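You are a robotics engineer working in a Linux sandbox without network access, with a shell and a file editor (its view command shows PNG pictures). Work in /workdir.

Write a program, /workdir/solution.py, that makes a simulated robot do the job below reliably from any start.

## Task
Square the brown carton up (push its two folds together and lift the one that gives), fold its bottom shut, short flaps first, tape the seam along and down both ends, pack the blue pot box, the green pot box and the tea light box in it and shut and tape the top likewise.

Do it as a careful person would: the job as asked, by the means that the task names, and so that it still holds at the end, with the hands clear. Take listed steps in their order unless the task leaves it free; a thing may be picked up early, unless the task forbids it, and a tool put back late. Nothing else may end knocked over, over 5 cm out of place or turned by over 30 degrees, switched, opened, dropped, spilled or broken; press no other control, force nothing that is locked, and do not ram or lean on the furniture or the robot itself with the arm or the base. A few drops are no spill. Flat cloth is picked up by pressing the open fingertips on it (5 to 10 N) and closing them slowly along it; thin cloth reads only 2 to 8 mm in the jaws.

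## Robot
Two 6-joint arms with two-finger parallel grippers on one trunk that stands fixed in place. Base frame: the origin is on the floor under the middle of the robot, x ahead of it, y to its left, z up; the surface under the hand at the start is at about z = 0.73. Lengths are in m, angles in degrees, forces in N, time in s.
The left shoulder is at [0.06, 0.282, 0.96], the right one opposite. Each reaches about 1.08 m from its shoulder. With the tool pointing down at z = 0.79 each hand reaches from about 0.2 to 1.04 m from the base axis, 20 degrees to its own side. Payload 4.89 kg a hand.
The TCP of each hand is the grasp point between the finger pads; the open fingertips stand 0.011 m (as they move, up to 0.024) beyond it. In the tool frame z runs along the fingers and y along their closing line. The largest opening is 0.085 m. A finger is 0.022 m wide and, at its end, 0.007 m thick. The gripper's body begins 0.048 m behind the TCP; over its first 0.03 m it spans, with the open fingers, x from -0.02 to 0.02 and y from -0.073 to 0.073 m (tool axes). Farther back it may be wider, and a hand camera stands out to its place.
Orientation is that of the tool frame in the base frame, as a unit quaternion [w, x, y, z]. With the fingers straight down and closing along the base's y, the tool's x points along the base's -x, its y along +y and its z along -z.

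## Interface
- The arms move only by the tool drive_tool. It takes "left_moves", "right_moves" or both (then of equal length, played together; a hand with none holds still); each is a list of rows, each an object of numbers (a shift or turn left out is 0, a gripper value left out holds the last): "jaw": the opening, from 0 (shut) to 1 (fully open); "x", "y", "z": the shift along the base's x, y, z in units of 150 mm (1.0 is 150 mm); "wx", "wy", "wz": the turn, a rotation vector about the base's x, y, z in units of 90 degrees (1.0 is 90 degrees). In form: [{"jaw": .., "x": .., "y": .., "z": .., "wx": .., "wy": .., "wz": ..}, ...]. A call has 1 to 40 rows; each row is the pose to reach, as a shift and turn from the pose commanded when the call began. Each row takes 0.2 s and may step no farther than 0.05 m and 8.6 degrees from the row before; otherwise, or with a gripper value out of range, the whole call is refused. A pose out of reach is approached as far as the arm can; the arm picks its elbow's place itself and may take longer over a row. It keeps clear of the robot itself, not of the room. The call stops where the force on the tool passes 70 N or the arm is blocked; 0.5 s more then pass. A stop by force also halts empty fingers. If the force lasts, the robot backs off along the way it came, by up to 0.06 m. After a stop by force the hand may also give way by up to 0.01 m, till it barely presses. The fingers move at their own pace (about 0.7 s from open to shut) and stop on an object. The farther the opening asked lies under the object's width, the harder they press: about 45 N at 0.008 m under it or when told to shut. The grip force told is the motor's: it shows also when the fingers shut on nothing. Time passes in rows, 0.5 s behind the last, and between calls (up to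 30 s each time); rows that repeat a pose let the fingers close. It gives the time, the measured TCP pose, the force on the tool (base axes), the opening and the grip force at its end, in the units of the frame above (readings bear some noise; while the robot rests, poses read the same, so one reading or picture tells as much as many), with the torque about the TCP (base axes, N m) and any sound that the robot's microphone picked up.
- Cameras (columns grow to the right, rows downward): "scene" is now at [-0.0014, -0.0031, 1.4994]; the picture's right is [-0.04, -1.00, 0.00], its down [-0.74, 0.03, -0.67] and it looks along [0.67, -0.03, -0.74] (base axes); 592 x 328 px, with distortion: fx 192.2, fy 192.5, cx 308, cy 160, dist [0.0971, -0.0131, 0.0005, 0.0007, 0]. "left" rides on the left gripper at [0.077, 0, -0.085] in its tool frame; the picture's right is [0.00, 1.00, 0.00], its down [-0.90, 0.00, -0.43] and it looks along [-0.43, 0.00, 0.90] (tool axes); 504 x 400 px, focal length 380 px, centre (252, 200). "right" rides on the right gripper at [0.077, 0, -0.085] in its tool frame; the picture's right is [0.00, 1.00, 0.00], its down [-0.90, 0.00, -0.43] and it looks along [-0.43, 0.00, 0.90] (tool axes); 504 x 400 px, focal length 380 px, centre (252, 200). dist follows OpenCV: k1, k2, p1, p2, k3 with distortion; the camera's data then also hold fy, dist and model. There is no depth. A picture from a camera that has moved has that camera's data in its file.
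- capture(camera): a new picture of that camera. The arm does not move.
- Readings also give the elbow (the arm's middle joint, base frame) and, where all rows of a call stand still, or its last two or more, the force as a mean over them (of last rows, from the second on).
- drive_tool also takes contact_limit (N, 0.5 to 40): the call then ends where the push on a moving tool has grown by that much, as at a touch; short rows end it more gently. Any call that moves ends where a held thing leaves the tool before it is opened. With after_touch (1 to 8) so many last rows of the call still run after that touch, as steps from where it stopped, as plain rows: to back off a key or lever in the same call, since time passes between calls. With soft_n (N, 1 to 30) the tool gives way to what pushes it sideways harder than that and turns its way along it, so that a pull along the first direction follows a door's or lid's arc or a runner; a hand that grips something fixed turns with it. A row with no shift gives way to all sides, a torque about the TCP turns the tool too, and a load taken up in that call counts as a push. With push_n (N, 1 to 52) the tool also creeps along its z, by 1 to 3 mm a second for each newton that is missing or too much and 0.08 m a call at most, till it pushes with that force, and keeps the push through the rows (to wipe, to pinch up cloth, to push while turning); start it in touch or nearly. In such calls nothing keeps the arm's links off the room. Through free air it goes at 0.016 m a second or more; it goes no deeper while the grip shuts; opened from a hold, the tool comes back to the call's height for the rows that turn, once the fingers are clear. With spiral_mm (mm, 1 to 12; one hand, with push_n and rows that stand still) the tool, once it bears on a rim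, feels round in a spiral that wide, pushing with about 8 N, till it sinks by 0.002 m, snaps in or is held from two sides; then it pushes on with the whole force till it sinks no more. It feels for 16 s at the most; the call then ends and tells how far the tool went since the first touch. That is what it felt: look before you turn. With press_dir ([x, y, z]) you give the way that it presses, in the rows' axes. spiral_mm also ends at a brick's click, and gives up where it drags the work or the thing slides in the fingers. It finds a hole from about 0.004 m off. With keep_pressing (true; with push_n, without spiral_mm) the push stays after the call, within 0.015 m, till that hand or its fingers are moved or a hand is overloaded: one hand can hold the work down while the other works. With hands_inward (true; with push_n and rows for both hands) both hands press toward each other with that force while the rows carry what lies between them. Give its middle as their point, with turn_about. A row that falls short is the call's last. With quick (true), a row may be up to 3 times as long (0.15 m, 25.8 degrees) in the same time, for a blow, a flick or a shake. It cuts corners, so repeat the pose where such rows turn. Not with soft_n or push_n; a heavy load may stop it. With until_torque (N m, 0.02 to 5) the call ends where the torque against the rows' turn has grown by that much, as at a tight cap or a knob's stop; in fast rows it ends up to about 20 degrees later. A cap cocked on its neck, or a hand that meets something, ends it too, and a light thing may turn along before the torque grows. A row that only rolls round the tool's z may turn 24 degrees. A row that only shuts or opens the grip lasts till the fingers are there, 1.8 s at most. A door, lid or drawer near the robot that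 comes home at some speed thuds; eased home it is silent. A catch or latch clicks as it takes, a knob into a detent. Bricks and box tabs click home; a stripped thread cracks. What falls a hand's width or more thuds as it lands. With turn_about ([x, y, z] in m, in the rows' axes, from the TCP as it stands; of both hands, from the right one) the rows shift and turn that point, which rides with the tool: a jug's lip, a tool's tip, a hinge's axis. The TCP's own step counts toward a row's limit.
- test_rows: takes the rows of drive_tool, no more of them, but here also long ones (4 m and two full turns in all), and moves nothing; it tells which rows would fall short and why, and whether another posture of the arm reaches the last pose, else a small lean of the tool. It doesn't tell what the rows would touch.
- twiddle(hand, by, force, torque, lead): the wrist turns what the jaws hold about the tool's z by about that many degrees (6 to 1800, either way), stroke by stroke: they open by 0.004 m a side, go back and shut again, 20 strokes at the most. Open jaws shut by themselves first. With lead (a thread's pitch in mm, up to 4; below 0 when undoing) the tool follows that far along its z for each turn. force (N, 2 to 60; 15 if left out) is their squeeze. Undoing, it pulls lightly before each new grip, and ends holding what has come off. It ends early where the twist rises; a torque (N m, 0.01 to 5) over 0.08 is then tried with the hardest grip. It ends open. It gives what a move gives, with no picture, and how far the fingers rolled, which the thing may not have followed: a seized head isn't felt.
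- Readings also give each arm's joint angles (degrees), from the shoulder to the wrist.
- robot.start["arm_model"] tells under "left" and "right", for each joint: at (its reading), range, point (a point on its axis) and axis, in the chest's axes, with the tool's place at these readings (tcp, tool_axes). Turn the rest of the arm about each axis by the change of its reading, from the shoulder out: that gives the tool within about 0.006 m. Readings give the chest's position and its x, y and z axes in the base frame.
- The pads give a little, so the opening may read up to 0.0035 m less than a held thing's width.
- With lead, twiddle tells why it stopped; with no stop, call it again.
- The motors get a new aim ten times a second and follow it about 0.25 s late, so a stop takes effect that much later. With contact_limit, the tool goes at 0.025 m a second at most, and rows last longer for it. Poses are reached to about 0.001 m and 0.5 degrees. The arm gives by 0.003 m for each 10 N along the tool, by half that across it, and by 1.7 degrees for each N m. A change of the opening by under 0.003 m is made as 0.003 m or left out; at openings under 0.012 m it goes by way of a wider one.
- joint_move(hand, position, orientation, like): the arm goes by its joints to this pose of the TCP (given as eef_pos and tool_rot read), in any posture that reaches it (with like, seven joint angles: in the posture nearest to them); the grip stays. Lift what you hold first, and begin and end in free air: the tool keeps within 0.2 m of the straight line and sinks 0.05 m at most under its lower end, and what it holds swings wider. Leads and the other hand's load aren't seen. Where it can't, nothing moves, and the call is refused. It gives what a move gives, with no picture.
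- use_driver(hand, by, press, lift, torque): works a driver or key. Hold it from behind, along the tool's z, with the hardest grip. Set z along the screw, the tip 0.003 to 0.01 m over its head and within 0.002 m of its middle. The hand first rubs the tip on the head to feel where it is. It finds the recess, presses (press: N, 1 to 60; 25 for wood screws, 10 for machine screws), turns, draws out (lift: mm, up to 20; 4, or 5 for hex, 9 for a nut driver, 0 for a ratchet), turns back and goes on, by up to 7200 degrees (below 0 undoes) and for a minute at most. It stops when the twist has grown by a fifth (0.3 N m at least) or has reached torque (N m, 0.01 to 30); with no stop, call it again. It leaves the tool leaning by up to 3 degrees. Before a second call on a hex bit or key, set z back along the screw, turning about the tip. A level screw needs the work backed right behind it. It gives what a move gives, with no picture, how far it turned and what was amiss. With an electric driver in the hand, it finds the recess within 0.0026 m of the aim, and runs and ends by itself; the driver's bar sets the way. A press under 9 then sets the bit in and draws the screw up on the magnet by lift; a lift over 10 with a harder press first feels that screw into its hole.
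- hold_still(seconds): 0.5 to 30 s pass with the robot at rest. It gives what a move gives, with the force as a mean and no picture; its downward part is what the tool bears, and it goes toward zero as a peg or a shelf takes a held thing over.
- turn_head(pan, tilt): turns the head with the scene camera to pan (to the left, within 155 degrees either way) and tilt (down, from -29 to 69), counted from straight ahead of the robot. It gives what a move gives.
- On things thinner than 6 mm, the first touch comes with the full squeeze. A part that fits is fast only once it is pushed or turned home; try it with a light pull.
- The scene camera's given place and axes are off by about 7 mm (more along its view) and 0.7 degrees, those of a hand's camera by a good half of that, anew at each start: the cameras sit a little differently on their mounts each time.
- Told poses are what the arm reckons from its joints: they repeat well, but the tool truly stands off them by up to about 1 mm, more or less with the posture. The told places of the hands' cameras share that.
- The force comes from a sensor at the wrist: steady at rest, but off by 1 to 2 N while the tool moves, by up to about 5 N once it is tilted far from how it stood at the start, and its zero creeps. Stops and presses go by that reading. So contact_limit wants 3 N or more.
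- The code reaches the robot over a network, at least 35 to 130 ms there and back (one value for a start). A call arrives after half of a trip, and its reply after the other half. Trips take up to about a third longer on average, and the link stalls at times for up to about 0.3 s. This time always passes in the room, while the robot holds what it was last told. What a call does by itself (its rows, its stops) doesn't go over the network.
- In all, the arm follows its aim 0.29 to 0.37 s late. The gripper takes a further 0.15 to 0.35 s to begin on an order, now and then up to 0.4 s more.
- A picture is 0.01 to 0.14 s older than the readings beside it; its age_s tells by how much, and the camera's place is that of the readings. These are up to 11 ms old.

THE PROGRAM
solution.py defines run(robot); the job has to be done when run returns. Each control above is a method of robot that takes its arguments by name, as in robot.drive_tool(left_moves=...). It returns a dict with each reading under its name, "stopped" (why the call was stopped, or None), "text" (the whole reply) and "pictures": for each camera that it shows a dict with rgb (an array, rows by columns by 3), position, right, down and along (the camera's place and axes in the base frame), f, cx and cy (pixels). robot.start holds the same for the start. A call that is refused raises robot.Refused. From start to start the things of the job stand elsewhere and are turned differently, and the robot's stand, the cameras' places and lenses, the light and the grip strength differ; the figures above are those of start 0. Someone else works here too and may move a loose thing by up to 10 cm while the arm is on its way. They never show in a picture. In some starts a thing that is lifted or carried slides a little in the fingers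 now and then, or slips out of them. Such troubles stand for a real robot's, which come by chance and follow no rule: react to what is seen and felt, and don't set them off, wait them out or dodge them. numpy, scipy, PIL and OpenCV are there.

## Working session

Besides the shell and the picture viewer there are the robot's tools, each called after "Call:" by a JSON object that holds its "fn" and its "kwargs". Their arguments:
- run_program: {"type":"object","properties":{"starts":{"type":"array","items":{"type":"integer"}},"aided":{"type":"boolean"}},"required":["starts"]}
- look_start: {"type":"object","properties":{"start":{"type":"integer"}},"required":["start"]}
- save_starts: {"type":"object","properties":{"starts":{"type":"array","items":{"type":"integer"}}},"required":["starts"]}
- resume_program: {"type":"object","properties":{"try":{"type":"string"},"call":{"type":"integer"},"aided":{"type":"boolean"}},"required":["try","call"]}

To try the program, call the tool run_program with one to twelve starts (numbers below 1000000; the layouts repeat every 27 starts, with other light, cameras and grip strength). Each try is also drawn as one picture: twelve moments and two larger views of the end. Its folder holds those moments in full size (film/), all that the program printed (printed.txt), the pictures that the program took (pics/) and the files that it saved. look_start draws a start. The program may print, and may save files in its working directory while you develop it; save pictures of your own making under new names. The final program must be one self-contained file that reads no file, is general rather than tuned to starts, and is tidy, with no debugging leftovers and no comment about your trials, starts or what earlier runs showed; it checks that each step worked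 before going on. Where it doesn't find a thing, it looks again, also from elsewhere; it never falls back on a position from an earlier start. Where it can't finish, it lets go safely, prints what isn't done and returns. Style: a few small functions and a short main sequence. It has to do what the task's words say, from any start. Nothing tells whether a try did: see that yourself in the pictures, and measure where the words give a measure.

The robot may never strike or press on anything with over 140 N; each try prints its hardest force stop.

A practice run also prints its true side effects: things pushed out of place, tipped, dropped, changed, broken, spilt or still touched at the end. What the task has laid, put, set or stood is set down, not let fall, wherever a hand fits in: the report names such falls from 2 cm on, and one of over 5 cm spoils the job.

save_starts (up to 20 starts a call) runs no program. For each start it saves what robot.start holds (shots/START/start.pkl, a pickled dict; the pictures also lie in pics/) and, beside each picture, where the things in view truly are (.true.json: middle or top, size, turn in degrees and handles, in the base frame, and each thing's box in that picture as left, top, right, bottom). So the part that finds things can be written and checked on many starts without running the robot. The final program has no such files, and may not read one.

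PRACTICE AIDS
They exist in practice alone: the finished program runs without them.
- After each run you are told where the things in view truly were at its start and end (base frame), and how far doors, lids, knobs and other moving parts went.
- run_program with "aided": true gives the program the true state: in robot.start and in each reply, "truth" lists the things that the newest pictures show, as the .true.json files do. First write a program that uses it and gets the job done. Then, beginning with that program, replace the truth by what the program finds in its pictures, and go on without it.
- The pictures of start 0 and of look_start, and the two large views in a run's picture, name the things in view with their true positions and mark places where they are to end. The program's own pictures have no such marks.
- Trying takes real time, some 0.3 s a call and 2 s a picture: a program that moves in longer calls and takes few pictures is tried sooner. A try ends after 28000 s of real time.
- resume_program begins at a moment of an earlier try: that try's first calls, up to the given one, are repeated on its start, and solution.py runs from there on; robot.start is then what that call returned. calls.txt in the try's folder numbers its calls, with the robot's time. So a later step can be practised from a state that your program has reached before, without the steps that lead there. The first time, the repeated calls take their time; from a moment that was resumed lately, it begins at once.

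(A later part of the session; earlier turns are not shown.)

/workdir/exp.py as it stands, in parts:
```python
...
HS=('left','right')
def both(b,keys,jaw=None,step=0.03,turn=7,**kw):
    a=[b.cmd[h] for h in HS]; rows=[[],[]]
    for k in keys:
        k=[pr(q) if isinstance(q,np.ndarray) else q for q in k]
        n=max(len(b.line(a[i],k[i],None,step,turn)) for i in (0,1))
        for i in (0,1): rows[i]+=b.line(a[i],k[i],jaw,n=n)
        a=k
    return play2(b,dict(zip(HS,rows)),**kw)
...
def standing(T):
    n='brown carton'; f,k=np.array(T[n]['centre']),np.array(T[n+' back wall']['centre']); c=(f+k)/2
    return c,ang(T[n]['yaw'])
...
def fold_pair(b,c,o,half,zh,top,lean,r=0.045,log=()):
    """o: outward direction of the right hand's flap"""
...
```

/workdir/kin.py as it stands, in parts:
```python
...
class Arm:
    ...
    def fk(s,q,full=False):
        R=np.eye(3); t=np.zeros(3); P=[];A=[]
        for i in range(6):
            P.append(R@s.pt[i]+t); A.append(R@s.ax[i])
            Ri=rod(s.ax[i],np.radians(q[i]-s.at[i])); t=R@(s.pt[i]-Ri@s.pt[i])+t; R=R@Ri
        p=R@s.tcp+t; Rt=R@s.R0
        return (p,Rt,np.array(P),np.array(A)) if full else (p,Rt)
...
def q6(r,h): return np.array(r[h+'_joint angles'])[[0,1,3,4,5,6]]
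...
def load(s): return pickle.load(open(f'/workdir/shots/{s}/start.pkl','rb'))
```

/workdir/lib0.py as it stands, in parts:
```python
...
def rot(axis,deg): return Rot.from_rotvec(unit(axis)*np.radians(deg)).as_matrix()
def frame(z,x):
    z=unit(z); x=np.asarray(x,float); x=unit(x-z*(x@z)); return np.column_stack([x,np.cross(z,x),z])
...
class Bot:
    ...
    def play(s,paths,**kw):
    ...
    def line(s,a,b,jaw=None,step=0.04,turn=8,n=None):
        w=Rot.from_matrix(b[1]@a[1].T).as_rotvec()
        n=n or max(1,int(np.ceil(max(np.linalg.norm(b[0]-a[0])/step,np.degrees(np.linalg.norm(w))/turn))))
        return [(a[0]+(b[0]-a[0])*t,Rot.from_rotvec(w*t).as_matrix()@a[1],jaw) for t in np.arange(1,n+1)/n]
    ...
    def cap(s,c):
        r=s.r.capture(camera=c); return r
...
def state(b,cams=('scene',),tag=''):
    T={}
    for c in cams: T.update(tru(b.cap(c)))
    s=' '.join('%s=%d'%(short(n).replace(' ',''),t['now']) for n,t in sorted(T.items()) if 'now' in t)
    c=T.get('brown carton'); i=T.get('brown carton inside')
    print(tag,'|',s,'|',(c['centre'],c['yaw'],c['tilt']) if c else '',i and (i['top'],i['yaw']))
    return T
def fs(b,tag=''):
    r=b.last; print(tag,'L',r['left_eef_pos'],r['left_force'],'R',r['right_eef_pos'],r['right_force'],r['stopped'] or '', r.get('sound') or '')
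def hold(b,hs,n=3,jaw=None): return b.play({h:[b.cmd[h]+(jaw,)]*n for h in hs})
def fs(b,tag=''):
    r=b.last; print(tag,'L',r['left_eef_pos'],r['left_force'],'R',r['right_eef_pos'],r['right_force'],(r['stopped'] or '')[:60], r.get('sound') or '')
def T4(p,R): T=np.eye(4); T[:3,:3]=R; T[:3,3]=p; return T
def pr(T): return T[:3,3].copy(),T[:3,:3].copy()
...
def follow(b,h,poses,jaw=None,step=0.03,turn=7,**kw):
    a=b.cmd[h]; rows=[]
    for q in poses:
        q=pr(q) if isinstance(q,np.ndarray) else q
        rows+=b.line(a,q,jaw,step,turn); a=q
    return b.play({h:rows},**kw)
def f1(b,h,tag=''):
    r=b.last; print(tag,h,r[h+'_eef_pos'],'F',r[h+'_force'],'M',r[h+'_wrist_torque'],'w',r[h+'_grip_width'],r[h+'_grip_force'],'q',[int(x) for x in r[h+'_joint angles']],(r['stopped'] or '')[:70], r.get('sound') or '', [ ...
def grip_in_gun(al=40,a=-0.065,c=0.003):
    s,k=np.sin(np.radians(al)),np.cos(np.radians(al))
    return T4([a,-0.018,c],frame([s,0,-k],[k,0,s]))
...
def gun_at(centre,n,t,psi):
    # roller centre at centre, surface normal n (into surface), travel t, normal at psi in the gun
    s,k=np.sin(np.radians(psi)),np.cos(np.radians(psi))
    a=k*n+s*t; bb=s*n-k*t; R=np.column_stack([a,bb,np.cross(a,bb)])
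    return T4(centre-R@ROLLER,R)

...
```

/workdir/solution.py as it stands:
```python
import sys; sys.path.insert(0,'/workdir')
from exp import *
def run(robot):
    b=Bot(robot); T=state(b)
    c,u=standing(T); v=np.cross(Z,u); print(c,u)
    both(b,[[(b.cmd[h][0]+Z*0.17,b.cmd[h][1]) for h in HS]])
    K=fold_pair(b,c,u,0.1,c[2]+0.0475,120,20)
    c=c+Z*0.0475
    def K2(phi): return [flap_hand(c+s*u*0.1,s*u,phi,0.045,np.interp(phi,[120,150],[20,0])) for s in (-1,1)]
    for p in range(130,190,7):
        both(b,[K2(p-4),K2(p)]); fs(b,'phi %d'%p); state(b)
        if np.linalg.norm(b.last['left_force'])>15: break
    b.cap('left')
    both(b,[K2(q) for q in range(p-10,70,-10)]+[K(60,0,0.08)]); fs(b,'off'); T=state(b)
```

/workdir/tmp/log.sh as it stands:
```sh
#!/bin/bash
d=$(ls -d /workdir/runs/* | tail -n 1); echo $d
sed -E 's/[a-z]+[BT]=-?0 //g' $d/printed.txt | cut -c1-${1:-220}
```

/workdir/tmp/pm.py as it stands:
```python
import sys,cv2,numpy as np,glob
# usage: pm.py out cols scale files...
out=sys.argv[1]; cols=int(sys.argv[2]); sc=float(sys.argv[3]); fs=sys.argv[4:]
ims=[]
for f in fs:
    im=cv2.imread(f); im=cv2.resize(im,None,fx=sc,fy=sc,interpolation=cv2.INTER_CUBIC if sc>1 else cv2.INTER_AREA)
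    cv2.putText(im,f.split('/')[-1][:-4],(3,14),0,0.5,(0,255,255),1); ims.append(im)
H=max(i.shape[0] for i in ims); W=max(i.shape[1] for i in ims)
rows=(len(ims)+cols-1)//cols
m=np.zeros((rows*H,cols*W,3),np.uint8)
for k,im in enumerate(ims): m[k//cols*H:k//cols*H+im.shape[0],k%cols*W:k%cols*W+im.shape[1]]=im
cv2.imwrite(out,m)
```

```bash
cd /workdir; bash tmp/log.sh | head -50
```

```text
/workdir/runs/017_start4
 | backB=1 backW=82 leftW=97 rightW=97 | ([0.546, 0.188, 0.863], -148.0, 90) ([0.583, 0.127, 0.908], -148.0)
[0.591 0.132 0.863] [-0.848  -0.5299  0.    ]
at L [0.698, 0.1991, 0.9783] [-0.4, 0.4, 0.1] R [0.4837, 0.0642, 0.9778] [-1.7, -0.1, 0.0]  
phi 120 L [0.6447, 0.1658, 0.9228] [0.0, 0.8, 5.0] R [0.5379, 0.0986, 0.9235] [-0.9, -0.2, 4.3]  
 | backW=90 leftB=114 leftW=90 rightB=111 rightW=90 | ([0.551, 0.192, 0.863], -148.0, 90) None
phi 130 L [0.644, 0.165, 0.9155] [-1.2, -0.4, 4.1] R [0.5385, 0.0989, 0.9164] [0.9, 1.5, 3.3]  
 | backW=89 leftB=124 leftW=90 rightB=120 rightW=90 | ([0.551, 0.192, 0.863], -148.0, 90) None
phi 137 L [0.6442, 0.1655, 0.9116] [-0.5, -0.4, 4.1] R [0.5382, 0.0985, 0.9121] [0.2, 0.9, 4.1]  
 | backB=1 backW=90 leftB=131 leftW=90 rightB=127 rightW=90 | ([0.551, 0.192, 0.863], -148.0, 90) None
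phi 144 L [0.6454, 0.1661, 0.907] [-2.1, -1.1, 3.3] R [0.537, 0.0979, 0.9078] [1.2, 1.2, 4.1]  
 | backB=1 backW=90 leftB=138 leftW=90 rightB=133 rightW=90 | ([0.551, 0.192, 0.863], -148.0, 90) None
phi 151 L [0.6469, 0.1667, 0.903] [-2.4, -0.8, 3.2] R [0.5353, 0.097, 0.9033] [2.5, 0.8, 3.7]  
 | backB=1 backW=89 leftB=145 leftW=90 rightB=141 rightW=90 | ([0.551, 0.192, 0.863], -148.0, 90) None
phi 158 L [0.6502, 0.1685, 0.8991] [-2.5, -1.2, 3.0] R [0.532, 0.095, 0.8995] [1.6, 0.9, 2.8]  
 | backB=1 backW=89 leftB=153 leftW=90 rightB=148 rightW=90 | ([0.551, 0.192, 0.863], -148.0, 90) None
phi 165 L [0.6532, 0.1708, 0.8951] [-2.0, -2.0, 2.4] R [0.5282, 0.0925, 0.8956] [1.3, 1.6, 2.8]  
 | backB=1 backW=89 leftB=160 leftW=90 rightB=156 rightW=90 | ([0.551, 0.192, 0.863], -148.0, 90) None
phi 172 L [0.6579, 0.1741, 0.8927] [-2.4, -1.8, 2.0] R [0.5247, 0.09, 0.8927] [2.3, 1.3, 2.9]  
 | backB=1 backW=89 leftB=168 leftW=90 rightB=163 rightW=90 | ([0.551, 0.192, 0.863], -148.0, 90) None
phi 179 L [0.6611, 0.1762, 0.8908] [-5.7, -2.1, 3.8] R [0.5202, 0.0873, 0.8905] [3.6, 2.3, 2.2]  
 | backB=1 backW=90 leftB=172 leftW=89 rightB=172 rightW=89 | ([0.553, 0.193, 0.863], -148.0, 90) None
phi 186 L [0.6624, 0.1758, 0.8909] [-18.7, -9.9, 9.1] R [0.5201, 0.0862, 0.8906] [16.7, 11.4, 1.0]  
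 | backB=1 backT=1 backW=90 leftB=172 leftW=89 rightB=172 rightW=89 | ([0.553, 0.192, 0.863], -148.0, 90) None
off L [0.6516, 0.1705, 1.0399] [0.1, 0.5, -0.3] R [0.5306, 0.0937, 1.0406] [-1.1, -0.8, -0.3]  
 | backB=1 backW=90 leftB=99 leftW=89 rightB=98 rightW=89 | ([0.554, 0.193, 0.863], -149.0, 90) ([0.591, 0.132, 0.908], -149.0)
```

```bash
cd /workdir
tail -n 4 runs/017_start4/calls.txt
cat > tmp/t5.py <<'E'
import sys; sys.path.insert(0,'/workdir')
from kin import *
np.set_printoptions(precision=3,suppress=True,linewidth=200)
st=load(4)
for h in ('left','right'):
    A=Arm(st,h); q=q6(st,h); p,R,P,Ax=A.fk(q,True); print(h,q,'\n',np.hstack([P,Ax]),A.rng.tolist(),p)
for s in range(27):
    st=load(s); T={}
    for c in ('scene','left','right'):
        for t in json.load(open(f'/workdir/shots/{s}/pics/000_{c}.true.json'))['things']: T[t['name']]=t
    g=T.get('red tape gun'); cc=T.get('brown carton'); 
    print(s,'gun',g and (g['centre'][:2],g['yaw']),'carton',cc and (cc['centre'][:2],cc['yaw']),'board',T.get('packing board',{}).get('centre'),T.get('packing board',{}).get('yaw'), 'L',st['left_eef_pos'],'R',st['right_eef_pos'])
E
python3 tmp/t5.py
```

```text
50 59.6 s capture
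51 59.7 s capture
52 63.4 s drive_tool
53 63.4 s capture
left [-11.4  14.9  97.5 112.5  89.9 -11.4] 
 [[ 0.06   0.42   0.96   0.     0.    -1.   ]
 [ 0.087  0.285  0.96  -0.198  0.98   0.   ]
 [ 0.169  0.435  1.371 -0.198  0.98  -0.   ]
 [ 0.524  0.506  1.221  0.198 -0.98  -0.   ]
 [ 0.549  0.382  1.221  0.98   0.198  0.002]
 [ 0.647  0.402  1.122 -0.002  0.001  1.   ]] [[-170.0, 170.0], [-95.0, 112.0], [2.0, 164.0], [-66.0, 273.0], [-170.0, 170.0], [-175.0, 175.0]] [0.647 0.401 0.98 ]
right [ 17.1  11.6 100.4 112.   90.   17.1] 
 [[ 0.06  -0.42   0.96   0.     0.     1.   ]
 [ 0.02  -0.288  0.96  -0.294  0.956  0.   ]
 [ 0.14  -0.388  1.376 -0.294  0.956  0.   ]
 [ 0.487 -0.281  1.23   0.294 -0.956 -0.   ]
 [ 0.45  -0.16   1.23  -0.956 -0.294 -0.   ]
 [ 0.545 -0.131  1.13  -0.    -0.    -1.   ]] [[-170.0, 170.0], [-95.0, 112.0], [2.0, 164.0], [-66.0, 273.0], [-170.0, 170.0], [-175.0, 175.0]] [ 0.545 -0.131  0.988]
0 gun None carton None board [0.781, 0.109, 0.736] -135.0 L [0.61, 0.2869, 1.0769] R [0.5276, -0.1885, 1.02]
1 gun ([0.42, 0.777], -5.0) carton None board [0.422, 0.474, 0.736] -90.0 L [0.4499, 0.5047, 1.0186] R [0.6006, 0.0232, 0.9858]
2 gun ([0.891, 0.227], -50.0) carton ([0.72, 0.068], -135.0) board [0.678, 0.011, 0.736] -135.0 L [0.6586, 0.2458, 1.005] R [0.6162, -0.4277, 1.0262]
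3 gun None carton None board [0.659, 0.155, 0.736] -135.0 L [0.503, 0.3652, 1.0167] R [0.6466, -0.1221, 1.0229]
4 gun ([0.843, 0.333], -50.0) carton ([0.624, 0.172], -131.0) board None None L [0.6475, 0.4018, 0.9788] R [0.5453, -0.1302, 0.9877]
5 gun ([0.854, 0.325], -50.0) carton None board [0.64, 0.109, 0.736] -135.0 L [0.6305, 0.3877, 1.035] R [0.5398, -0.1525, 1.0637]
6 gun None carton None board [0.629, 0.058, 0.736] -135.0 L [0.5284, 0.1854, 1.0492] R [0.5287, -0.1846, 1.0667]
7 gun ([0.853, 0.336], -49.0) carton ([0.691, 0.14], -154.0) board [0.642, 0.118, 0.736] -134.0 L [0.6236, 0.3703, 1.0045] R [0.6283, -0.1702, 0.9913]
8 gun None carton ([0.677, 0.162], -134.0) board [0.636, 0.105, 0.736] -134.0 L [0.5314, 0.3548, 1.0465] R [0.6405, -0.1605, 0.9987]
9 gun None carton None board [0.66, 0.154, 0.736] -134.0 L [0.5752, 0.3702, 1.0524] R [0.5545, -0.079, 1.0723]
10 gun None carton None board [0.719, 0.207, 0.736] -133.0 L [0.5044, 0.4353, 1.0227] R [0.6665, -0.13, 0.9854]
11 gun None carton ([0.681, 0.267], -130.0) board [0.719, 0.186, 0.736] -134.0 L [0.5883, 0.445, 1.042] R [0.5592, -0.032, 1.0196]
12 gun None carton None board [0.77, 0.116, 0.736] -135.0 L [0.5364, 0.3502, 0.9946] R [0.6154, -0.1552, 1.0264]
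13 gun ([0.834, 0.338], -49.0) carton ([0.666, 0.175], -134.0) board [0.625, 0.118, 0.736] -134.0 L [0.6211, 0.2982, 0.9845] R [0.5234, -0.2026, 1.0403]
14 gun ([0.869, 0.269], -51.0) carton ([0.666, 0.148], -112.0) board [0.653, 0.056, 0.736] -136.0 L [0.7055, 0.2759, 0.9836] R [0.5623, -0.2001, 1.0275]
15 gun None carton None board [0.692, 0.12, 0.736] -136.0 L [0.5737, 0.2979, 1.0513] R [0.5694, -0.2078, 1.0035]
16 gun None carton None board [0.708, 0.11, 0.736] -134.0 L [0.5795, 0.2462, 1.0188] R [0.6396, -0.2262, 1.0203]
17 gun None carton None board None None L [0.5235, 0.296, 1.0714] R [0.5323, -0.1757, 1.0565]
18 gun None carton None board [0.625, 0.128, 0.736] -135.0 L [0.5332, 0.3071, 1.0269] R [0.5494, -0.113, 0.9832]
19 gun ([0.85, 0.278], -48.0) carton ([0.66, 0.179], -124.0) board [0.644, 0.055, 0.736] -133.0 L [0.6582, 0.3419, 1.0497] R [0.6151, -0.1474, 1.0]
20 gun ([0.86, 0.272], -49.0) carton ([0.69, 0.111], -134.0) board [0.649, 0.054, 0.736] -134.0 L [0.5953, 0.2211, 0.9951] R [0.7072, -0.3122, 1.0324]
21 gun None carton ([0.674, 0.106], -138.0) board [0.63, 0.051, 0.736] -138.0 L [0.5769, 0.2574, 1.0038] R [0.5245, -0.1978, 1.0504]
22 gun None carton None board [0.693, 0.185, 0.736] -138.0 L [0.5417, 0.3118, 1.0709] R [0.6157, -0.1285, 0.9933]
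23 gun None carton ([0.672, 0.11], -137.0) board [0.628, 0.055, 0.736] -137.0 L [0.5639, 0.3355, 1.0326] R [0.5891, -0.184, 1.0054]
24 gun ([0.869, 0.299], -49.0) carton ([0.701, 0.137], -134.0) board [0.66, 0.079, 0.736] -134.0 L [0.6901, 0.2769, 0.9757] R [0.6566, -0.2596, 1.0841]
25 gun None carton ([0.665, 0.193], -55.0) board [0.667, 0.074, 0.736] -135.0 L [0.561, 0.2474, 0.9775] R [0.648, -0.2766, 0.9958]
26 gun None carton None board [0.708, 0.033, 0.736] -135.0 L [0.5221, 0.2035, 1.0459] R [0.65, -0.3772, 0.9766]
```

```bash
cd /workdir; cat > geo.py <<'E'
import numpy as np, json
from lib0 import *
SIDE={'left':1,'right':-1}
RNG=np.array([[-170,170],[-95,112],[2,164],[-66,273],[-170,170],[-175,175]])
def ik(h,T,fam=1):
    """joint angles and the points base, shoulder, elbow(2), wrist1, wrist2, wrist centre; None if out of reach"""
    s=SIDE[h]; B=np.array([0.06,0.42*s,0.96]); z=T[:3,2]; W=T[:3,3]-0.242*z; d=W-B; rho=np.hypot(d[0],d[1])
    if rho<0.14: return None
    az=np.arctan2(d[1],d[0])+s*np.arcsin(0.1333/rho); r=np.array([np.cos(az),np.sin(az),0]); n=np.cross(Z,r)
    a5=np.cross(z,n); a5=fam*a5/max(np.linalg.norm(a5),1e-9)
    P4=W-0.1*a5; x,y=(P4-B)@r,P4[2]-B[2]; L=np.hypot(x,y)
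    c3=(L*L-0.425**2-0.392**2)/(2*0.425*0.392)
    if abs(c3)>1: return None
    q3=np.arccos(c3); q2=np.arctan2(x,y)-np.arctan2(0.392*np.sin(q3),0.425+0.392*c3)
    eps=np.arctan2(-a5[2],a5@r); q4=(np.degrees(q2+q3-eps)-103.5+180)%360-180+103.5
    dn=np.cross(n,a5)
    q5=np.degrees(np.arctan2(z@dn,s*(z@n)*-1))
    x0=-a5; y0=np.cross(z,x0)
    q6=np.degrees(np.arctan2(T[:3,0]@y0,T[:3,0]@x0))*-s
    E=B+0.425*(np.sin(q2)*r+np.cos(q2)*Z); W1=P4+s*0.1265*n
    return np.array([-s*np.degrees(az),np.degrees(q2),np.degrees(q3),q4,q5,q6]),dict(B=B,E=E,W1=W1,P4=P4,W=W,n=n*s,a5=a5,z=z)
def caps(h,T,jaw=0.0,fam=1):
    k=ik(h,T,fam)
    if k is None: return None,None
    q,P=k; n=P['n']; p=T[:3,3]; x,y,z=T[:3,:3].T; w=0.03+0.025*jaw
    C=[('upper',P['B']-0.138*n,P['E']-0.138*n,0.06),('elbow',P['E']-0.16*n,P['E'],0.06),('fore',P['E']-0.007*n,P['W1'],0.042),
       ('w1',P['W1']+0.02*n,P['P4'],0.042),('w2',P['P4']-0.025*P['a5'],P['W'],0.042),('w3',P['W']-0.025*z,p-0.11*z,0.042),
       ('knuckle',p-0.066*z-w*y,p-0.066*z+w*y,0.02),('cam',p-0.09*z+0.07*x-0.005*y,p-0.09*z+0.07*x+0.005*y,0.027)]
    for s in (-1,1): C.append(('finger',p-0.04*z+s*y*(0.0425*jaw+0.008),p+0.005*z+s*y*(0.0425*jaw+0.004),0.011))
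    return q,C
def segd(a,b,c,d):
    u,v,w=b-a,d-c,a-c; A,Bq,C,D,E=u@u,u@v,v@v,u@w,v@w; den=A*C-Bq*Bq
    s=np.clip((Bq*E-C*D)/den,0,1) if den>1e-12 else 0
    t=np.clip((Bq*s+E)/max(C,1e-12),0,1); s=np.clip((Bq*t-D)/max(A,1e-12),0,1)
    return np.linalg.norm(w+s*u-t*v)
def gap(C1,C2):
    return min((segd(a[1],a[2],b[1],b[2])-a[3]-b[3],a[0],b[0]) for a in C1 for b in C2)
def margin(q): return min((q-RNG[:,0]).min(),(RNG[:,1]-q).min())
def layout(s):
    T={}
    for c in ('scene','left','right'):
        for t in json.load(open(f'/workdir/shots/{s}/pics/000_{c}.true.json'))['things']: T[t['name']]=t
    b=T.get('packing board') or {4:dict(centre=[0.631,0.116,0.736],yaw=-135)}.get(s)
    return T,b
if __name__=='__main__':
    from kin import Arm,load
    st=load(4); rs=np.random.RandomState(1)
    for h in SIDE:
        A=Arm(st,h)
        for i in range(4):
            q=np.array([rs.uniform(-60,60),rs.uniform(0,50),rs.uniform(40,120),rs.uniform(0,200),rs.uniform(20,160),rs.uniform(-150,150)])
            print(h,q.round(),ik(h,T4(*A.fk(q)))[0].round())
    for s in range(27):
        T,b=layout(s); print(s,[ (k,T[k]['centre'][:2],T[k]['yaw']) for k in T if 'leaf' in k], len(T))
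E
python3 geo.py
```

```text
left [ -10.   36.   40.   60.   41. -122.] [ -10.   36.   40.   61.   41. -122.]
left [-38.  17.  72. 108.  79.  56.] [-38.  17.  72. 108.  79.  56.]
left [-35.  44.  42. 134.  78.  18.] [-35.  44.  42. 134.  78.  18.]
left [-43.  10. 104. 194.  64.  58.] [-43.  10. 104. 194.  64.  58.]
right [ 45.  45.  47.   8.  44. 113.] [ 45.  45.  47.   8.  44. 113.]
right [-48.  21. 117. 107. 117. -55.] [-48.  21. 117. 107. 117. -55.]
right [ 22.  42.  41. 150. 158.  74.] [ 22.  42.  41. 150. 158.  74.]
right [-26.  39.  48.  90. 147. -62.] [-26.  40.  48.  89. 147. -62.]
0 [] 14
1 [('carton leaflet', [0.766, 0.366], -86.0)] 14
2 [('carton leaflet', [0.857, -0.318], -131.0)] 15
3 [('carton leaflet', [0.913, -0.074], -148.0)] 16
4 [('carton leaflet', [0.842, -0.158], -138.0)] 16
5 [('carton leaflet', [0.841, -0.177], -139.0)] 16
6 [] 16
7 [('carton leaflet', [0.826, -0.121], -137.0)] 16
8 [('carton leaflet', [0.828, -0.162], -135.0)] 16
9 [] 16
10 [('carton leaflet', [0.916, -0.085], -144.0)] 16
11 [] 16
12 [('carton leaflet', [0.947, -0.207], -149.0)] 16
13 [] 16
14 [] 16
15 [('carton leaflet', [0.92, -0.144], -144.0)] 16
16 [('carton leaflet', [0.939, -0.134], -129.0)] 16
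17 [] 13
18 [('carton leaflet', [0.827, -0.212], -132.0)] 16
19 [('carton leaflet', [0.798, -0.28], -133.0)] 16
20 [('carton leaflet', [0.868, -0.182], -126.0)] 16
21 [('carton leaflet', [0.781, -0.233], -137.0)] 16
22 [('carton leaflet', [0.864, -0.169], -134.0)] 16
23 [('carton leaflet', [0.837, -0.268], -145.0)] 16
24 [('carton leaflet', [0.824, -0.227], -147.0)] 16
25 [('carton leaflet', [0.851, -0.187], -140.0)] 16
26 [('carton leaflet', [0.871, -0.259], -141.0)] 12
```

```bash
cd /workdir; cat runs/008_start4/solution.py | head -40; cat > tmp/t6.py <<'E'
import sys; sys.path.insert(0,'/workdir')
from geo import *
np.set_printoptions(precision=3,suppress=True,linewidth=200)
c=np.array([0.591,0.132,0.918]); G=grip_in_gun(46,-0.065,0.002)
def gun(t,s,dz,e): return gun_at(c+t*s+Z*dz,-Z,t,e-90)@G
def holder(t,s,yaw,lean,flip=1):
    d=rot(Z,-yaw)@t   # lean direction: yaw to the right of travel
    l=np.radians(lean); z=-Z*np.cos(l)-d*np.sin(l); R=frame(z,-d*flip)
    return T4(c+t*s-z*0.015+Z*0.008,R)
for az in (31,45,60):
  t=ang(az); print('az',az)
  for (s,dz,e) in ((-0.116,-0.055,70),(-0.1,0.012,70),(-0.02,0.012,75),(0.1,0.012,145),(0.116,-0.055,145),(0.12,-0.055,120)):
    qL,CL=caps('left',gun(t,s,dz,e),0.25); 
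    out=[]
    for yaw,lean in ((120,35),(120,50),(60,30),(135,45)):
        qR,CR=caps('right',holder(t,0.05 if s<0 else -0.06,yaw,lean),1)
        out.append(None if qR is None or qL is None else '%.3f %s/%s'%gap(CL,CR))
    print(s,e,qL if qL is None else qL.round(),out)
  for yaw,lean in ((120,35),(120,50),(60,30),(135,45)):
    k=ik('right',holder(t,0.05,yaw,lean)); print('   R',yaw,lean,k and (k[0].round(),k[1]['W1'],k[1]['W']))
E
python3 tmp/t6.py
```

```text
import sys; sys.path.insert(0,'/workdir')
from kin import *
np.set_printoptions(precision=4,suppress=True)
def run(robot):
    b=Bot(robot); AR=Arm(robot.start,'right')
    u=ang(-131); v=np.cross(Z,u); ZB=0.742
    G=T4([0.843,0.333,0.771],rot(Z,-49.5)); g=grip_in_gun(); P=G@g
    back=T4([0,0,-0.08],np.eye(3)); up=T4([0,0,0.12],np.eye(3))
    b.go('right',[0.45,-0.3,1.05])
    follow(b,'left',[P@back],jaw=0.6); f1(b,'left','pre'); b.cap('left')
    follow(b,'left',[P],step=0.015); f1(b,'left','at'); b.cap('left')
    hold(b,['left'],5,0); f1(b,'left','shut'); b.cap('left')
    follow(b,'left',[up@P],step=0.015); hold(b,['left']); f1(b,'left','up'); print(tru(b.cap('left')).get('red tape gun'))
    R=rot(Z,-70); rc=np.array([0.58,-0.02,0.86]); G2=T4(rc-R@ROLLER,R)
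    follow(b,'left',[G2@g]); hold(b,['left']); f1(b,'left','show'); print(tru(b.cap('left')).get('red tape gun'))
    a,bb=R[:,0],R[:,1]
    for eye,upv in ((rc+Z*0.19+a*0.01,-a),(rc+Z*0.13+a*0.13,Z),(rc+Z*0.13+a*0.08+bb*0.11,Z)):
        p,Rm=look_pose(eye,rc+np.cross(np.cross(unit(rc-eye),upv),unit(rc-eye))*-0.03,upv)
        qs=AR.all_ik(p,Rm); print(p,qs)
        try:
            b.jmove('right',p,Rm); print(tru(b.cap('right')).get('red tape gun'))
        except robot.Refused as e: print(e)
    b.jmove('right',[0.45,-0.3,1.05],frame(-Z,[-1,0,0]),like=[0,-13,0,115,102,90,0]); f1(b,'right')
az 31
-0.116 70 [  2.  -1. 119. 132.  44. -42.] ['0.047 finger/knuckle', '0.057 finger/cam', '0.045 knuckle/cam', '0.033 finger/w3']
-0.1 70 [  1.  -4. 110. 120.  44. -44.] ['0.058 finger/w3', '0.072 finger/cam', '0.075 finger/w2', '0.060 finger/w3']
-0.02 75 [ -2.   1. 105. 120.  46. -49.] ['0.043 finger/cam', '0.048 finger/cam', '0.042 finger/cam', '0.042 finger/cam']
0.1 145 [ 24.  14. 137. 216.  95. -62.] ['-0.017 finger/cam', '-0.006 finger/cam', '-0.019 finger/cam', '-0.015 finger/cam']
0.116 145 [ 22.  26. 138. 230.  93. -63.] ['-0.005 finger/finger', '-0.001 finger/finger', '0.014 finger/finger', '-0.009 finger/finger']
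0.12 120 [  9.   7. 129. 185.  72. -54.] ['0.001 knuckle/cam', '0.030 finger/cam', '-0.009 knuckle/cam', '0.017 knuckle/cam']
   R 120 35 (array([ 26.,  39.,  79., 135.,  59., 120.]), array([ 0.606, -0.145,  1.108]), array([0.636, 0.01 , 1.137]))
   R 120 50 (array([ 22.,  40.,  87., 150.,  44., 121.]), array([ 0.6  , -0.191,  1.051]), array([ 0.637, -0.039,  1.091]))
   R 60 30 (array([28., 58., 33., 73., 65., 53.]), array([ 0.721, -0.061,  1.179]), array([0.746, 0.095, 1.149]))
   R 135 45 (array([ 26.,  38.,  91., 161.,  57., 139.]), array([ 0.568, -0.169,  1.054]), array([ 0.59 , -0.019,  1.108]))
az 45
-0.116 70 [  6.  -0. 122. 152.  51. -20.] ['0.047 finger/knuckle', '0.057 finger/cam', '0.045 knuckle/cam', '0.033 finger/w3']
-0.1 70 [  5.  -4. 115. 139.  50. -22.] ['0.050 finger/w2', '0.072 finger/cam', '0.065 finger/w2', '0.060 finger/w3']
-0.02 75 [  0.  -2. 111. 136.  52. -29.] ['0.043 finger/cam', '0.048 finger/cam', '0.042 finger/cam', '0.042 finger/cam']
0.1 145 [ 34.  18. 129. 210. 116. -51.] ['-0.017 finger/cam', '-0.006 finger/cam', '-0.019 finger/cam', '-0.015 finger/cam']
0.116 145 [ 32.  29. 130. 222. 114. -52.] ['-0.005 finger/finger', '-0.001 finger/finger', '0.014 finger/finger', '-0.009 finger/finger']
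0.12 120 [ 16.   8. 128. 188.  89. -41.] ['0.001 knuckle/cam', '0.030 finger/cam', '-0.009 knuckle/cam', '0.017 knuckle/cam']
   R 120 35 (array([ 26.,  41.,  72., 121.,  56., 104.]), array([ 0.631, -0.132,  1.123]), array([0.665, 0.025, 1.137]))
   R 120 50 (array([ 22.,  42.,  78., 129.,  41., 101.]), array([ 0.634, -0.177,  1.076]), array([ 0.677, -0.023,  1.091]))
   R 60 30 (array([30., 70.,  9., 56., 69., 41.]), array([ 0.734, -0.022,  1.186]), array([0.75 , 0.134, 1.149]))
   R 135 45 (array([ 25.,  39.,  85., 147.,  50., 123.]), array([ 0.595, -0.168,  1.069]), array([ 0.626, -0.014,  1.108]))
az 60
-0.116 70 [ 12.   2. 123. 165.  63.   0.] ['0.047 finger/knuckle', '0.057 finger/cam', None, '0.033 finger/w3']
-0.1 70 [ 10.  -3. 116. 153.  62.  -2.] ['0.025 finger/w2', '0.069 finger/w2', None, '0.059 finger/w2']
-0.02 75 [  4.  -4. 115. 149.  62. -10.] ['0.043 finger/cam', '0.048 finger/cam', None, '0.042 finger/cam']
0.1 145 [ 40.  23. 119. 197. 134. -38.] ['-0.017 finger/cam', '-0.006 finger/cam', '-0.019 finger/cam', '-0.015 finger/cam']
0.116 145 [ 38.  32. 121. 209. 133. -39.] ['-0.005 finger/finger', '-0.001 finger/finger', '0.014 finger/finger', '-0.009 finger/finger']
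0.12 120 [ 23.  11. 124. 185. 106. -27.] ['0.001 knuckle/cam', '0.030 finger/cam', '-0.009 knuckle/cam', '0.017 knuckle/cam']
   R 120 35 (array([ 27.,  45.,  63., 106.,  55.,  86.]), array([ 0.658, -0.11 ,  1.14 ]), array([0.69 , 0.048, 1.137]))
   R 120 50 (array([ 23.,  46.,  66., 104.,  40.,  79.]), array([ 0.673, -0.15 ,  1.105]), array([0.714, 0.005, 1.091]))
   R 60 30 None
   R 135 45 (array([ 24.,  41.,  77., 128.,  46., 103.]), array([ 0.625, -0.156,  1.092]), array([ 0.663, -0.   ,  1.108]))
```

```bash
cd /workdir; sed -i 's/-Z,t,e-90/-Z,t,90-e/; s/for az in (31,45,60)/for az in (15,31,45,60)/' tmp/t6.py; python3 tmp/t6.py | grep -v '   R'
```

```text
az 15
-0.116 70 [ 14. -19. 143. 163.  61. -58.] ['0.114 finger/w2', '0.140 finger/w2', '0.201 knuckle/cam', '0.098 finger/w2']
-0.1 70 [ 13. -24. 134. 149.  60. -60.] ['0.107 finger/w2', '0.151 finger/w2', '0.177 finger/w2', '0.103 finger/w2']
-0.02 75 [  5. -13. 124. 141.  54. -66.] ['0.077 finger/w3', '0.101 finger/cam', '0.108 finger/cam', '0.064 finger/w3']
0.1 145 None [None, None, None, None]
0.116 145 None [None, None, None, None]
0.12 120 [ -6.  39.  58.  75.  42. -79.] ['0.200 finger/cam', '0.218 finger/cam', '0.153 finger/knuckle', '0.218 finger/cam']
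az 31
-0.116 70 [ 31.  -6. 135. 176.  84. -33.] ['0.087 finger/w2', '0.103 finger/w2', '0.098 w3/elbow', '0.065 finger/w2']
-0.1 70 [ 29. -13. 129. 163.  82. -35.] ['0.070 finger/w2', '0.116 finger/w2', '0.087 knuckle/elbow', '0.081 finger/w2']
-0.02 75 [ 14. -10. 124. 156.  69. -43.] ['0.065 finger/w2', '0.101 finger/cam', '0.095 finger/w2', '0.064 finger/w3']
0.1 145 [-14.  46.  47.  51.  33. -72.] ['0.259 finger/cam', '0.277 finger/cam', '0.210 finger/w3', '0.273 elbow/cam']
0.116 145 [-15.  50.  50.  58.  34. -73.] ['0.245 elbow/cam', '0.269 finger/finger', '0.216 finger/knuckle', '0.259 elbow/cam']
0.12 120 [-11.  28.  79.  97.  39. -63.] ['0.200 finger/cam', '0.218 finger/cam', '0.153 finger/knuckle', '0.218 finger/cam']
az 45
-0.116 70 [ 41.   4. 126. 176. 101. -17.] ['0.075 finger/w2', '0.077 finger/w2', '0.001 knuckle/elbow', '0.036 finger/w2']
-0.1 70 [ 38.  -3. 120. 165.  99. -19.] ['0.044 finger/w2', '0.077 finger/w2', '0.018 knuckle/elbow', '0.047 finger/w2']
-0.02 75 [ 23.  -5. 120. 161.  85. -26.] ['0.037 finger/w2', '0.083 finger/w2', '0.090 finger/w2', '0.058 finger/w2']
0.1 145 [-20.  31.  74.  75.  29. -60.] ['0.259 finger/cam', '0.277 finger/cam', '0.210 finger/w3', '0.276 finger/cam']
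0.116 145 [-21.  36.  76.  81.  29. -61.] ['0.267 finger/knuckle', '0.269 finger/finger', '0.216 finger/knuckle', '0.278 finger/finger']
0.12 120 [-16.  19.  95. 117.  39. -47.] ['0.200 finger/cam', '0.218 finger/cam', '0.153 finger/knuckle', '0.218 finger/cam']
az 60
-0.116 70 [ 45.  13. 113. 168. 115.  -2.] ['0.032 w3/elbow', '0.036 w3/elbow', None, '0.019 finger/w2']
-0.1 70 [ 44.   7. 109. 159. 114.  -4.] ['0.032 finger/w2', '0.049 finger/w2', None, '0.008 finger/w2']
-0.02 75 [ 30.   1. 114. 160. 101. -11.] ['0.013 finger/w2', '0.047 finger/w2', None, '0.031 finger/w2']
0.1 145 [-26.  18.  98. 101.  25. -41.] ['0.259 finger/cam', '0.277 finger/cam', '0.210 finger/w3', '0.276 finger/cam']
0.116 145 [-27.  23. 100. 108.  25. -43.] ['0.267 finger/knuckle', '0.269 finger/finger', '0.216 finger/knuckle', '0.278 finger/finger']
0.12 120 [-19.  10. 110. 137.  40. -29.] ['0.200 finger/cam', '0.218 finger/cam', '0.153 finger/knuckle', '0.218 finger/cam']
```

```bash
cd /workdir; cat >> exp.py <<'E'
def holder(top,t,s,yaw=135,lean=40,side=0,up=0,jaw=0.6):
    d=rot(Z,-yaw)@t; l=np.radians(lean); z=-Z*np.cos(l)-d*np.sin(l); R=frame(z,-d)
    low=R@np.array([0,0,0.022])+R[:,0]*-0.011*np.sign(R[2,0])
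    return T4(top+t*s+np.cross(t,Z)*side+Z*up-low,R)
def tr(x=0,y=0,z=0): return T4([x,y,z],np.eye(3))
E
cat > solution.py <<'E'
import sys; sys.path.insert(0,'/workdir')
from exp import *
def run(robot):
    b=Bot(robot); T=state(b)
    c,u=standing(T); v=np.cross(Z,u); print(c,u); t=-u
    both(b,[[(b.cmd[h][0]+Z*0.03+s*u*0.05,b.cmd[h][1]) for h,s in zip(HS,(-1,1))]])
    K=fold_pair(b,c,v,0.07,c[2]+0.0517,92,35,r=0.04,log=(30,60,80))
    top=c+Z*(0.0517+0.0035)
    b.play({'right':sum([b.line(pr(K(p+10)[1]),pr(K(p)[1])) for p in range(80,20,-10)],[])}); state(b)
    follow(b,'right',[tr(z=0.06)@K(30)[1],holder(top,t,0.06,side=0.025,up=0.09)],jaw=0.6)
    follow(b,'right',[holder(top,t,0.06,side=0.025,up=0.05),holder(top,t,0.06,side=0.008,up=0.025),holder(top,t,0.06,up=0.004)],step=0.008); fs(b,'hold'); state(b)
    for k in range(8):
        follow(b,'right',[holder(top,t,0.06,up=0.002-0.002*k)]*2); fs(b,'press'); state(b)
        if b.last['right_force'][2]>20: break
    follow(b,'left',[tr(z=0.02)@K(92)[0],tr(z=0.08)@K(0,0.03)[0]]); fs(b,'left off'); state(b); b.cap('left'); b.cap('right')
    G=T4([0.843,0.333,0.771],rot(Z,-49.5)); g=grip_in_gun(); P=G@g
    follow(b,'left',[tr(z=0.1)@P@tr(z=-0.08),P@tr(z=-0.08)],jaw=0.6); f1(b,'left','pre')
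    follow(b,'left',[P],step=0.015); hold(b,['left'],5,0); f1(b,'left','shut')
    follow(b,'left',[tr(z=0.12)@P],step=0.015); follow(b,'left',[tr(z=0.3)@P]);  f1(b,'left','up'); state(b)
E
```

```text
(no output)
```

Call:
{"fn": "resume_program", "kwargs": {"try": "runs/017_start4", "call": 52, "aided": true}}

```text
start 4: the program ran to its end; ended at 109 s after 42 calls; force stops 0; side effects: carton front bottom is still touched; carton back bottom is still touched; picture: runs/018_start4/film.png
truly, at the start (base frame, m): brown carton middle [0.624, 0.172, 0.744], turned -131.0 degrees; blue pot box middle [0.505, -0.244, 0.763], turned -149.0 degrees; brown carton inside top [0.59, 0.202, 0.815], turned -131.0 degrees; green pot box middle [0.302, 0.008, 0.763], turned 87.0 degrees; tea light box middle [0.371, -0.048, 0.76], turned 59.0 degrees; brown carton right top flap middle [0.575, -0.01, 0.746], turned to -0.0 degrees (shut 90.0, open 0.0); brown carton back top flap middle [0.597, 0.01, 0.753], turned to 0.0 degrees (shut 90.0, open 0.0); brown carton left bottom flap middle [0.581, 0.249, 0.75], turned to 0.0 degrees (shut 90.0, open 0.0); brown carton right wall middle [0.512, 0.044, 0.746], turned to 2.0 degrees (shut 90.0, open 0.0); brown carton front bottom flap middle [0.559, 0.229, 0.744], turned to 0.0 degrees (shut 90.0, open 0.0); brown carton back wall middle [0.532, 0.067, 0.753], turned to 178.0 degrees (shut 90.0, open 0.0); brown carton left wall middle [0.644, 0.195, 0.75], turned to 2.0 degrees (shut 90.0, open 0.0); red tape gun middle [0.843, 0.333, 0.771], turned -50.0 degrees; carton leaflet middle [0.842, -0.158, 0.863], turned -138.0 degrees; brown carton left top flap middle [0.706, 0.141, 0.75],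 turned to 0.0 degrees (shut 90.0, open 0.0); brown carton back bottom flap middle [0.467, 0.123, 0.753], turned to 0.0 degrees (shut 90.0, open 0.0)
truly, at the end (base frame, m): brown carton middle [0.557, 0.189, 0.863], turned -148.0 degrees; blue pot box middle [0.505, -0.244, 0.763], turned -149.0 degrees; brown carton inside top [0.594, 0.128, 0.908], turned -148.0 degrees; green pot box middle [0.302, 0.008, 0.763], turned 87.0 degrees; tea light box middle [0.369, -0.05, 0.76], turned 59.0 degrees; brown carton left bottom flap middle [0.65, 0.162, 0.904], turned to 99.7 degrees (shut 90.0, open 0.0); brown carton back bottom flap middle [0.612, 0.096, 0.914], turned to 90.8 degrees (shut 90.0, open 0.0); brown carton front bottom flap middle [0.575, 0.159, 0.919], turned to 82.2 degrees (shut 90.0, open 0.0); brown carton left wall middle [0.681, 0.181, 0.863], turned to 89.5 degrees (shut 90.0, open 0.0); brown carton back wall middle [0.631, 0.066, 0.863], turned to 90.5 degrees (shut 90.0, open 0.0); brown carton right bottom flap middle [0.537, 0.092, 0.905], turned to 98.4 degrees (shut 90.0, open 0.0); brown carton right wall middle [0.507, 0.074, 0.863], turned to 89.5 degrees (shut 90.0, open 0.0); brown carton front top flap middle [0.557, 0.188, 0.777], turned to 0.4 degrees (shut 90.0, open 0.0); packing board middle [0.631, 0.116, 0.736], turned -135.0 degrees; brown carton right top flap middle [0.507, 0.074, 0.781], turned to -0.0 degrees (shut 90.0, open 0.0); red tape gun middle [0.843, 0.333, 0.771], turned -50.0 degrees
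truly, parts that move: brown carton right top flap turns from 90 (shut) to 0 (open) degrees: -0 at the start, -0 to -0 on the way, -0 at the end; brown carton back top flap turns from 90 (shut) to 0 (open) degrees: 0 at the start, 0 to 2.4 on the way, 0.6 at the end; brown carton left bottom flap turns from 90 (shut) to 0 (open) degrees: 0 at the start, 0 to 172 on the way, 99.7 at the end; brown carton right wall turns from 90 (shut) to 0 (open) degrees: 2 at the start, 2 to 97.7 on the way, 89.5 at the end; brown carton front bottom flap turns from 90 (shut) to 0 (open) degrees: 0 at the start, 0 to 82.6 on the way, 82.2 at the end; brown carton back wall turns from 90 (shut) to 0 (open) degrees: 178 at the start, 82.3 to 178 on the way, 90.5 at the end; brown carton left wall turns from 90 (shut) to 0 (open) degrees: 2 at the start, 2 to 97.7 on the way, 89.5 at the end; brown carton left top flap turns from 90 (shut) to 0 (open) degrees: 0 at the start, 0 to 0 on the way, 0 at the end
backT=1 backW=90 frontB=80 frontT=0 leftT=0 leftW=89 rightB=98 rightT=0 rightW=89 | ([0.557, 0.188, 0.863], -148.0, 90) ([0.595, 0.127, 0.908], -148.0)
press L [0.5686, 0.1693, 0.9462] [-1.4, 3.7, 7.1] R [0.6315, 0.1323, 0.9452] [1.9, -2.8, 7.2]  
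 | backB=90 backT=1 backW=90 frontB=81 frontT=0 leftT=0 leftW=89 rightB=98 rightT=0 rightW=89 | ([0.557, 0.188, 0.863], -148.0, 90) ([0.594, 0.127, 0.908], -148.0)
press L [0.5686, 0.1693, 0.9462] [-1.1, 3.4, 7.5] R [0.631, 0.1326, 0.9414] [0.9, -1.9, 4.5]  
 | backB=90 backT=1 backW=90 frontB=81 frontT=0 leftT=0 leftW=89 rightB=98 rightT=0 rightW=89 | ([0.557, 0.188, 0.863], -148.0, 90) ([0.594, 0.127, 0.908], -148.0)
press L [0.5686, 0.1692, 0.9462] [-1.1, 2.8, 7.4] R [0.6312, 0.1334, 0.939] [0.7, -1.0, 3.6]  
 | backB=90 backT=1 backW=90 frontB=81 frontT=0 leftT=0 leftW=89 rightB=98 rightT=0 rightW=89 | ([0.557, 0.188, 0.863], -148.0, 90) ([0.595, 0.127, 0.908], -148.0)
press L [0.5687, 0.169, 0.9462] [-0.8, 2.5, 7.4] R [0.6307, 0.1336, 0.9367] [-0.4, -1.2, 3.8]  
 | backB=90 backT=1 backW=90 frontB=81 frontT=0 leftT=0 leftW=89 rightB=98 rightT=0 rightW=89 | ([0.557, 0.188, 0.863], -148.0, 90) ([0.595, 0.127, 0.908], -148.0)
press L [0.5687, 0.1689, 0.9458] [-0.1, 2.2, 6.4] R [0.6308, 0.1335, 0.9354] [-0.7, -1.9, 4.5]  
 | backB=90 backT=1 backW=90 frontB=82 frontT=0 leftT=0 leftW=89 rightB=98 rightT=0 rightW=89 | ([0.557, 0.188, 0.863], -148.0, 90) ([0.595, 0.127, 0.908], -148.0)
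press L [0.569, 0.1689, 0.9455] [-0.1, 2.3, 5.6] R [0.6311, 0.1334, 0.9345] [-0.5, -3.0, 5.8]  
 | backB=90 backT=1 backW=90 frontB=82 frontT=0 leftT=0 leftW=89 rightB=98 rightT=0 rightW=89 | ([0.557, 0.188, 0.863], -148.0, 90) ([0.595, 0.127, 0.908], -148.0)
left off L [0.5258, 0.2392, 1.0546] [0.6, -0.9, 0.4] R [0.6307, 0.1342, 0.9346] [-0.9, -0.2, 7.0]  
 | backB=90 backT=0 backW=90 frontB=82 frontT=0 leftT=0 leftW=89 rightB=98 rightT=0 rightW=89 | ([0.557, 0.189, 0.863], -148.0, 90) ([0.594, 0.128, 0.908], -148.0)
pre left [0.6661, 0.3427, 0.982] F [0.8, -1.0, 0.4] M [0.13, 0.1, -0.01] w 0.0516 0.1 q [-18, 10, 0, 114, 142, 57, -175]   
shut left [0.6996, 0.3033, 0.9204] F [0.7, -0.3, 0.5] M [0.07, 0.12, -0.03] w 0.0 19.7 q [-13, 21, 0, 113, 153, 59, -169]   
up left [0.6992, 0.3032, 1.22] F [1.0, -0.5, 0.2] M [0.08, 0.11, -0.06] w 0.0 19.3 q [-13, 5, 0, 84, 109, 59, -169]   
 | backB=90 backW=90 frontB=82 frontT=0 leftB=99 leftW=89 rightB=98 rightT=0 rightW=89 | ([0.557, 0.189, 0.863], -148.0, 90) ([0.594, 0.128, 0.908], -148.0)
```

```bash
cd /workdir; bash tmp/log.sh | head -50; tail -n 3 runs/018_start4/calls.txt; p=runs/018_start4/pics; python3 tmp/pm.py tmp/m.png 3 1.0 $(ls $p/*.png | tail -n 6)
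```

```text
/workdir/runs/018_start4
 | backB=1 backW=90 leftB=99 leftW=89 rightB=98 rightW=89 | ([0.554, 0.193, 0.863], -149.0, 90) ([0.591, 0.132, 0.908], -149.0)
[0.591  0.1315 0.863 ] [-0.8572 -0.515   0.    ]
at L [0.5386, 0.2178, 0.9747] [0.7, -0.8, 0.2] R [0.6431, 0.0446, 0.9745] [0.1, 0.2, -1.3]  
phi 30 L [0.5541, 0.1938, 0.9732] [-3.1, 5.6, 0.4] R [0.629, 0.0693, 0.974] [3.3, -5.7, -0.5]  
 | backB=29 backW=90 frontB=25 leftB=99 leftW=89 rightB=98 rightW=89 | ([0.555, 0.192, 0.865], -148.0, 90) ([0.593, 0.13, 0.909], -148.0)
phi 60 L [0.5643, 0.177, 0.9601] [-2.1, 5.4, 3.7] R [0.6189, 0.0856, 0.9612] [2.9, -6.1, 3.1]  
 | backB=56 backW=90 frontB=50 leftB=99 leftW=89 rightB=98 rightW=89 | ([0.557, 0.189, 0.863], -148.0, 90) None
phi 80 L [0.5671, 0.1721, 0.9536] [-4.2, 4.7, 9.2] R [0.6159, 0.0916, 0.9524] [1.3, -5.1, 4.5]  
 | backB=73 backT=1 backW=90 frontB=64 leftB=99 leftW=89 rightB=98 rightW=89 | ([0.557, 0.189, 0.863], -148.0, 90) None
phi 92 L [0.5687, 0.1697, 0.9468] [-2.3, 4.2, 9.2] R [0.6143, 0.094, 0.9467] [2.6, -3.0, 4.4]  
 | backB=82 backT=1 backW=90 frontB=79 leftW=89 rightB=98 rightW=89 | ([0.557, 0.188, 0.863], -148.0, 90) ([0.594, 0.127, 0.908], -148.0)
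 | backB=40 backT=2 backW=90 frontB=79 frontT=-1 leftB=99 leftW=89 rightB=98 rightW=89 | ([0.558, 0.187, 0.863], -148.0, 90) ([0.595, 0.126, 0.908], -148.0)
hold L [0.5689, 0.169, 0.9465] [-0.3, 1.7, 8.1] R [0.6312, 0.1329, 0.9503] [0.4, -1.8, 4.8]  
 | backB=87 backT=1 backW=90 frontB=80 leftW=89 rightB=98 rightW=89 | ([0.557, 0.188, 0.863], -148.0, 90) ([0.595, 0.126, 0.908], -148.0)
press L [0.5689, 0.169, 0.9465] [-0.3, 2.0, 8.1] R [0.631, 0.1331, 0.9477] [-1.0, -2.2, 5.3]  
 | backB=90 backT=1 backW=90 frontB=80 leftW=89 rightB=98 rightW=89 | ([0.557, 0.188, 0.863], -148.0, 90) ([0.595, 0.126, 0.908], -148.0)
press L [0.5688, 0.1693, 0.9465] [-0.8, 2.8, 8.1] R [0.6312, 0.1329, 0.9466] [-0.5, -3.0, 7.4]  
 | backB=90 backT=1 backW=90 frontB=80 leftW=89 rightB=98 rightW=89 | ([0.557, 0.188, 0.863], -148.0, 90) ([0.595, 0.127, 0.908], -148.0)
press L [0.5686, 0.1693, 0.9462] [-1.4, 3.7, 7.1] R [0.6315, 0.1323, 0.9452] [1.9, -2.8, 7.2]  
 | backB=90 backT=1 backW=90 frontB=81 leftW=89 rightB=98 rightW=89 | ([0.557, 0.188, 0.863], -148.0, 90) ([0.594, 0.127, 0.908], -148.0)
press L [0.5686, 0.1693, 0.9462] [-1.1, 3.4, 7.5] R [0.631, 0.1326, 0.9414] [0.9, -1.9, 4.5]  
 | backB=90 backT=1 backW=90 frontB=81 leftW=89 rightB=98 rightW=89 | ([0.557, 0.188, 0.863], -148.0, 90) ([0.594, 0.127, 0.908], -148.0)
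press L [0.5686, 0.1692, 0.9462] [-1.1, 2.8, 7.4] R [0.6312, 0.1334, 0.939] [0.7, -1.0, 3.6]  
 | backB=90 backT=1 backW=90 frontB=81 leftW=89 rightB=98 rightW=89 | ([0.557, 0.188, 0.863], -148.0, 90) ([0.595, 0.127, 0.908], -148.0)
press L [0.5687, 0.169, 0.9462] [-0.8, 2.5, 7.4] R [0.6307, 0.1336, 0.9367] [-0.4, -1.2, 3.8]  
 | backB=90 backT=1 backW=90 frontB=81 leftW=89 rightB=98 rightW=89 | ([0.557, 0.188, 0.863], -148.0, 90) ([0.595, 0.127, 0.908], -148.0)
press L [0.5687, 0.1689, 0.9458] [-0.1, 2.2, 6.4] R [0.6308, 0.1335, 0.9354] [-0.7, -1.9, 4.5]  
 | backB=90 backT=1 backW=90 frontB=82 leftW=89 rightB=98 rightW=89 | ([0.557, 0.188, 0.863], -148.0, 90) ([0.595, 0.127, 0.908], -148.0)
press L [0.569, 0.1689, 0.9455] [-0.1, 2.3, 5.6] R [0.6311, 0.1334, 0.9345] [-0.5, -3.0, 5.8]  
 | backB=90 backT=1 backW=90 frontB=82 leftW=89 rightB=98 rightW=89 | ([0.557, 0.188, 0.863], -148.0, 90) ([0.595, 0.127, 0.908], -148.0)
left off L [0.5258, 0.2392, 1.0546] [0.6, -0.9, 0.4] R [0.6307, 0.1342, 0.9346] [-0.9, -0.2, 7.0]  
 | backB=90 backW=90 frontB=82 leftW=89 rightB=98 rightW=89 | ([0.557, 0.189, 0.863], -148.0, 90) ([0.594, 0.128, 0.908], -148.0)
pre left [0.6661, 0.3427, 0.982] F [0.8, -1.0, 0.4] M [0.13, 0.1, -0.01] w 0.0516 0.1 q [-18, 10, 0, 114, 142, 57, -175]   
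shut left [0.6996, 0.3033, 0.9204] F [0.7, -0.3, 0.5] M [0.07, 0.12, -0.03] w 0.0 19.7 q [-13, 21, 0, 113, 153, 59, -169]   
up left [0.6992, 0.3032, 1.22] F [1.0, -0.5, 0.2] M [0.08, 0.11, -0.06] w 0.0 19.3 q [-13, 5, 0, 84, 109, 59, -169]   
 | backB=90 backW=90 frontB=82 leftB=99 leftW=89 rightB=98 rightW=89 | ([0.557, 0.189, 0.863], -148.0, 90) ([0.594, 0.128, 0.908], -148.0)
92 107.0 s drive_tool
93 109.1 s drive_tool
94 109.2 s capture
```

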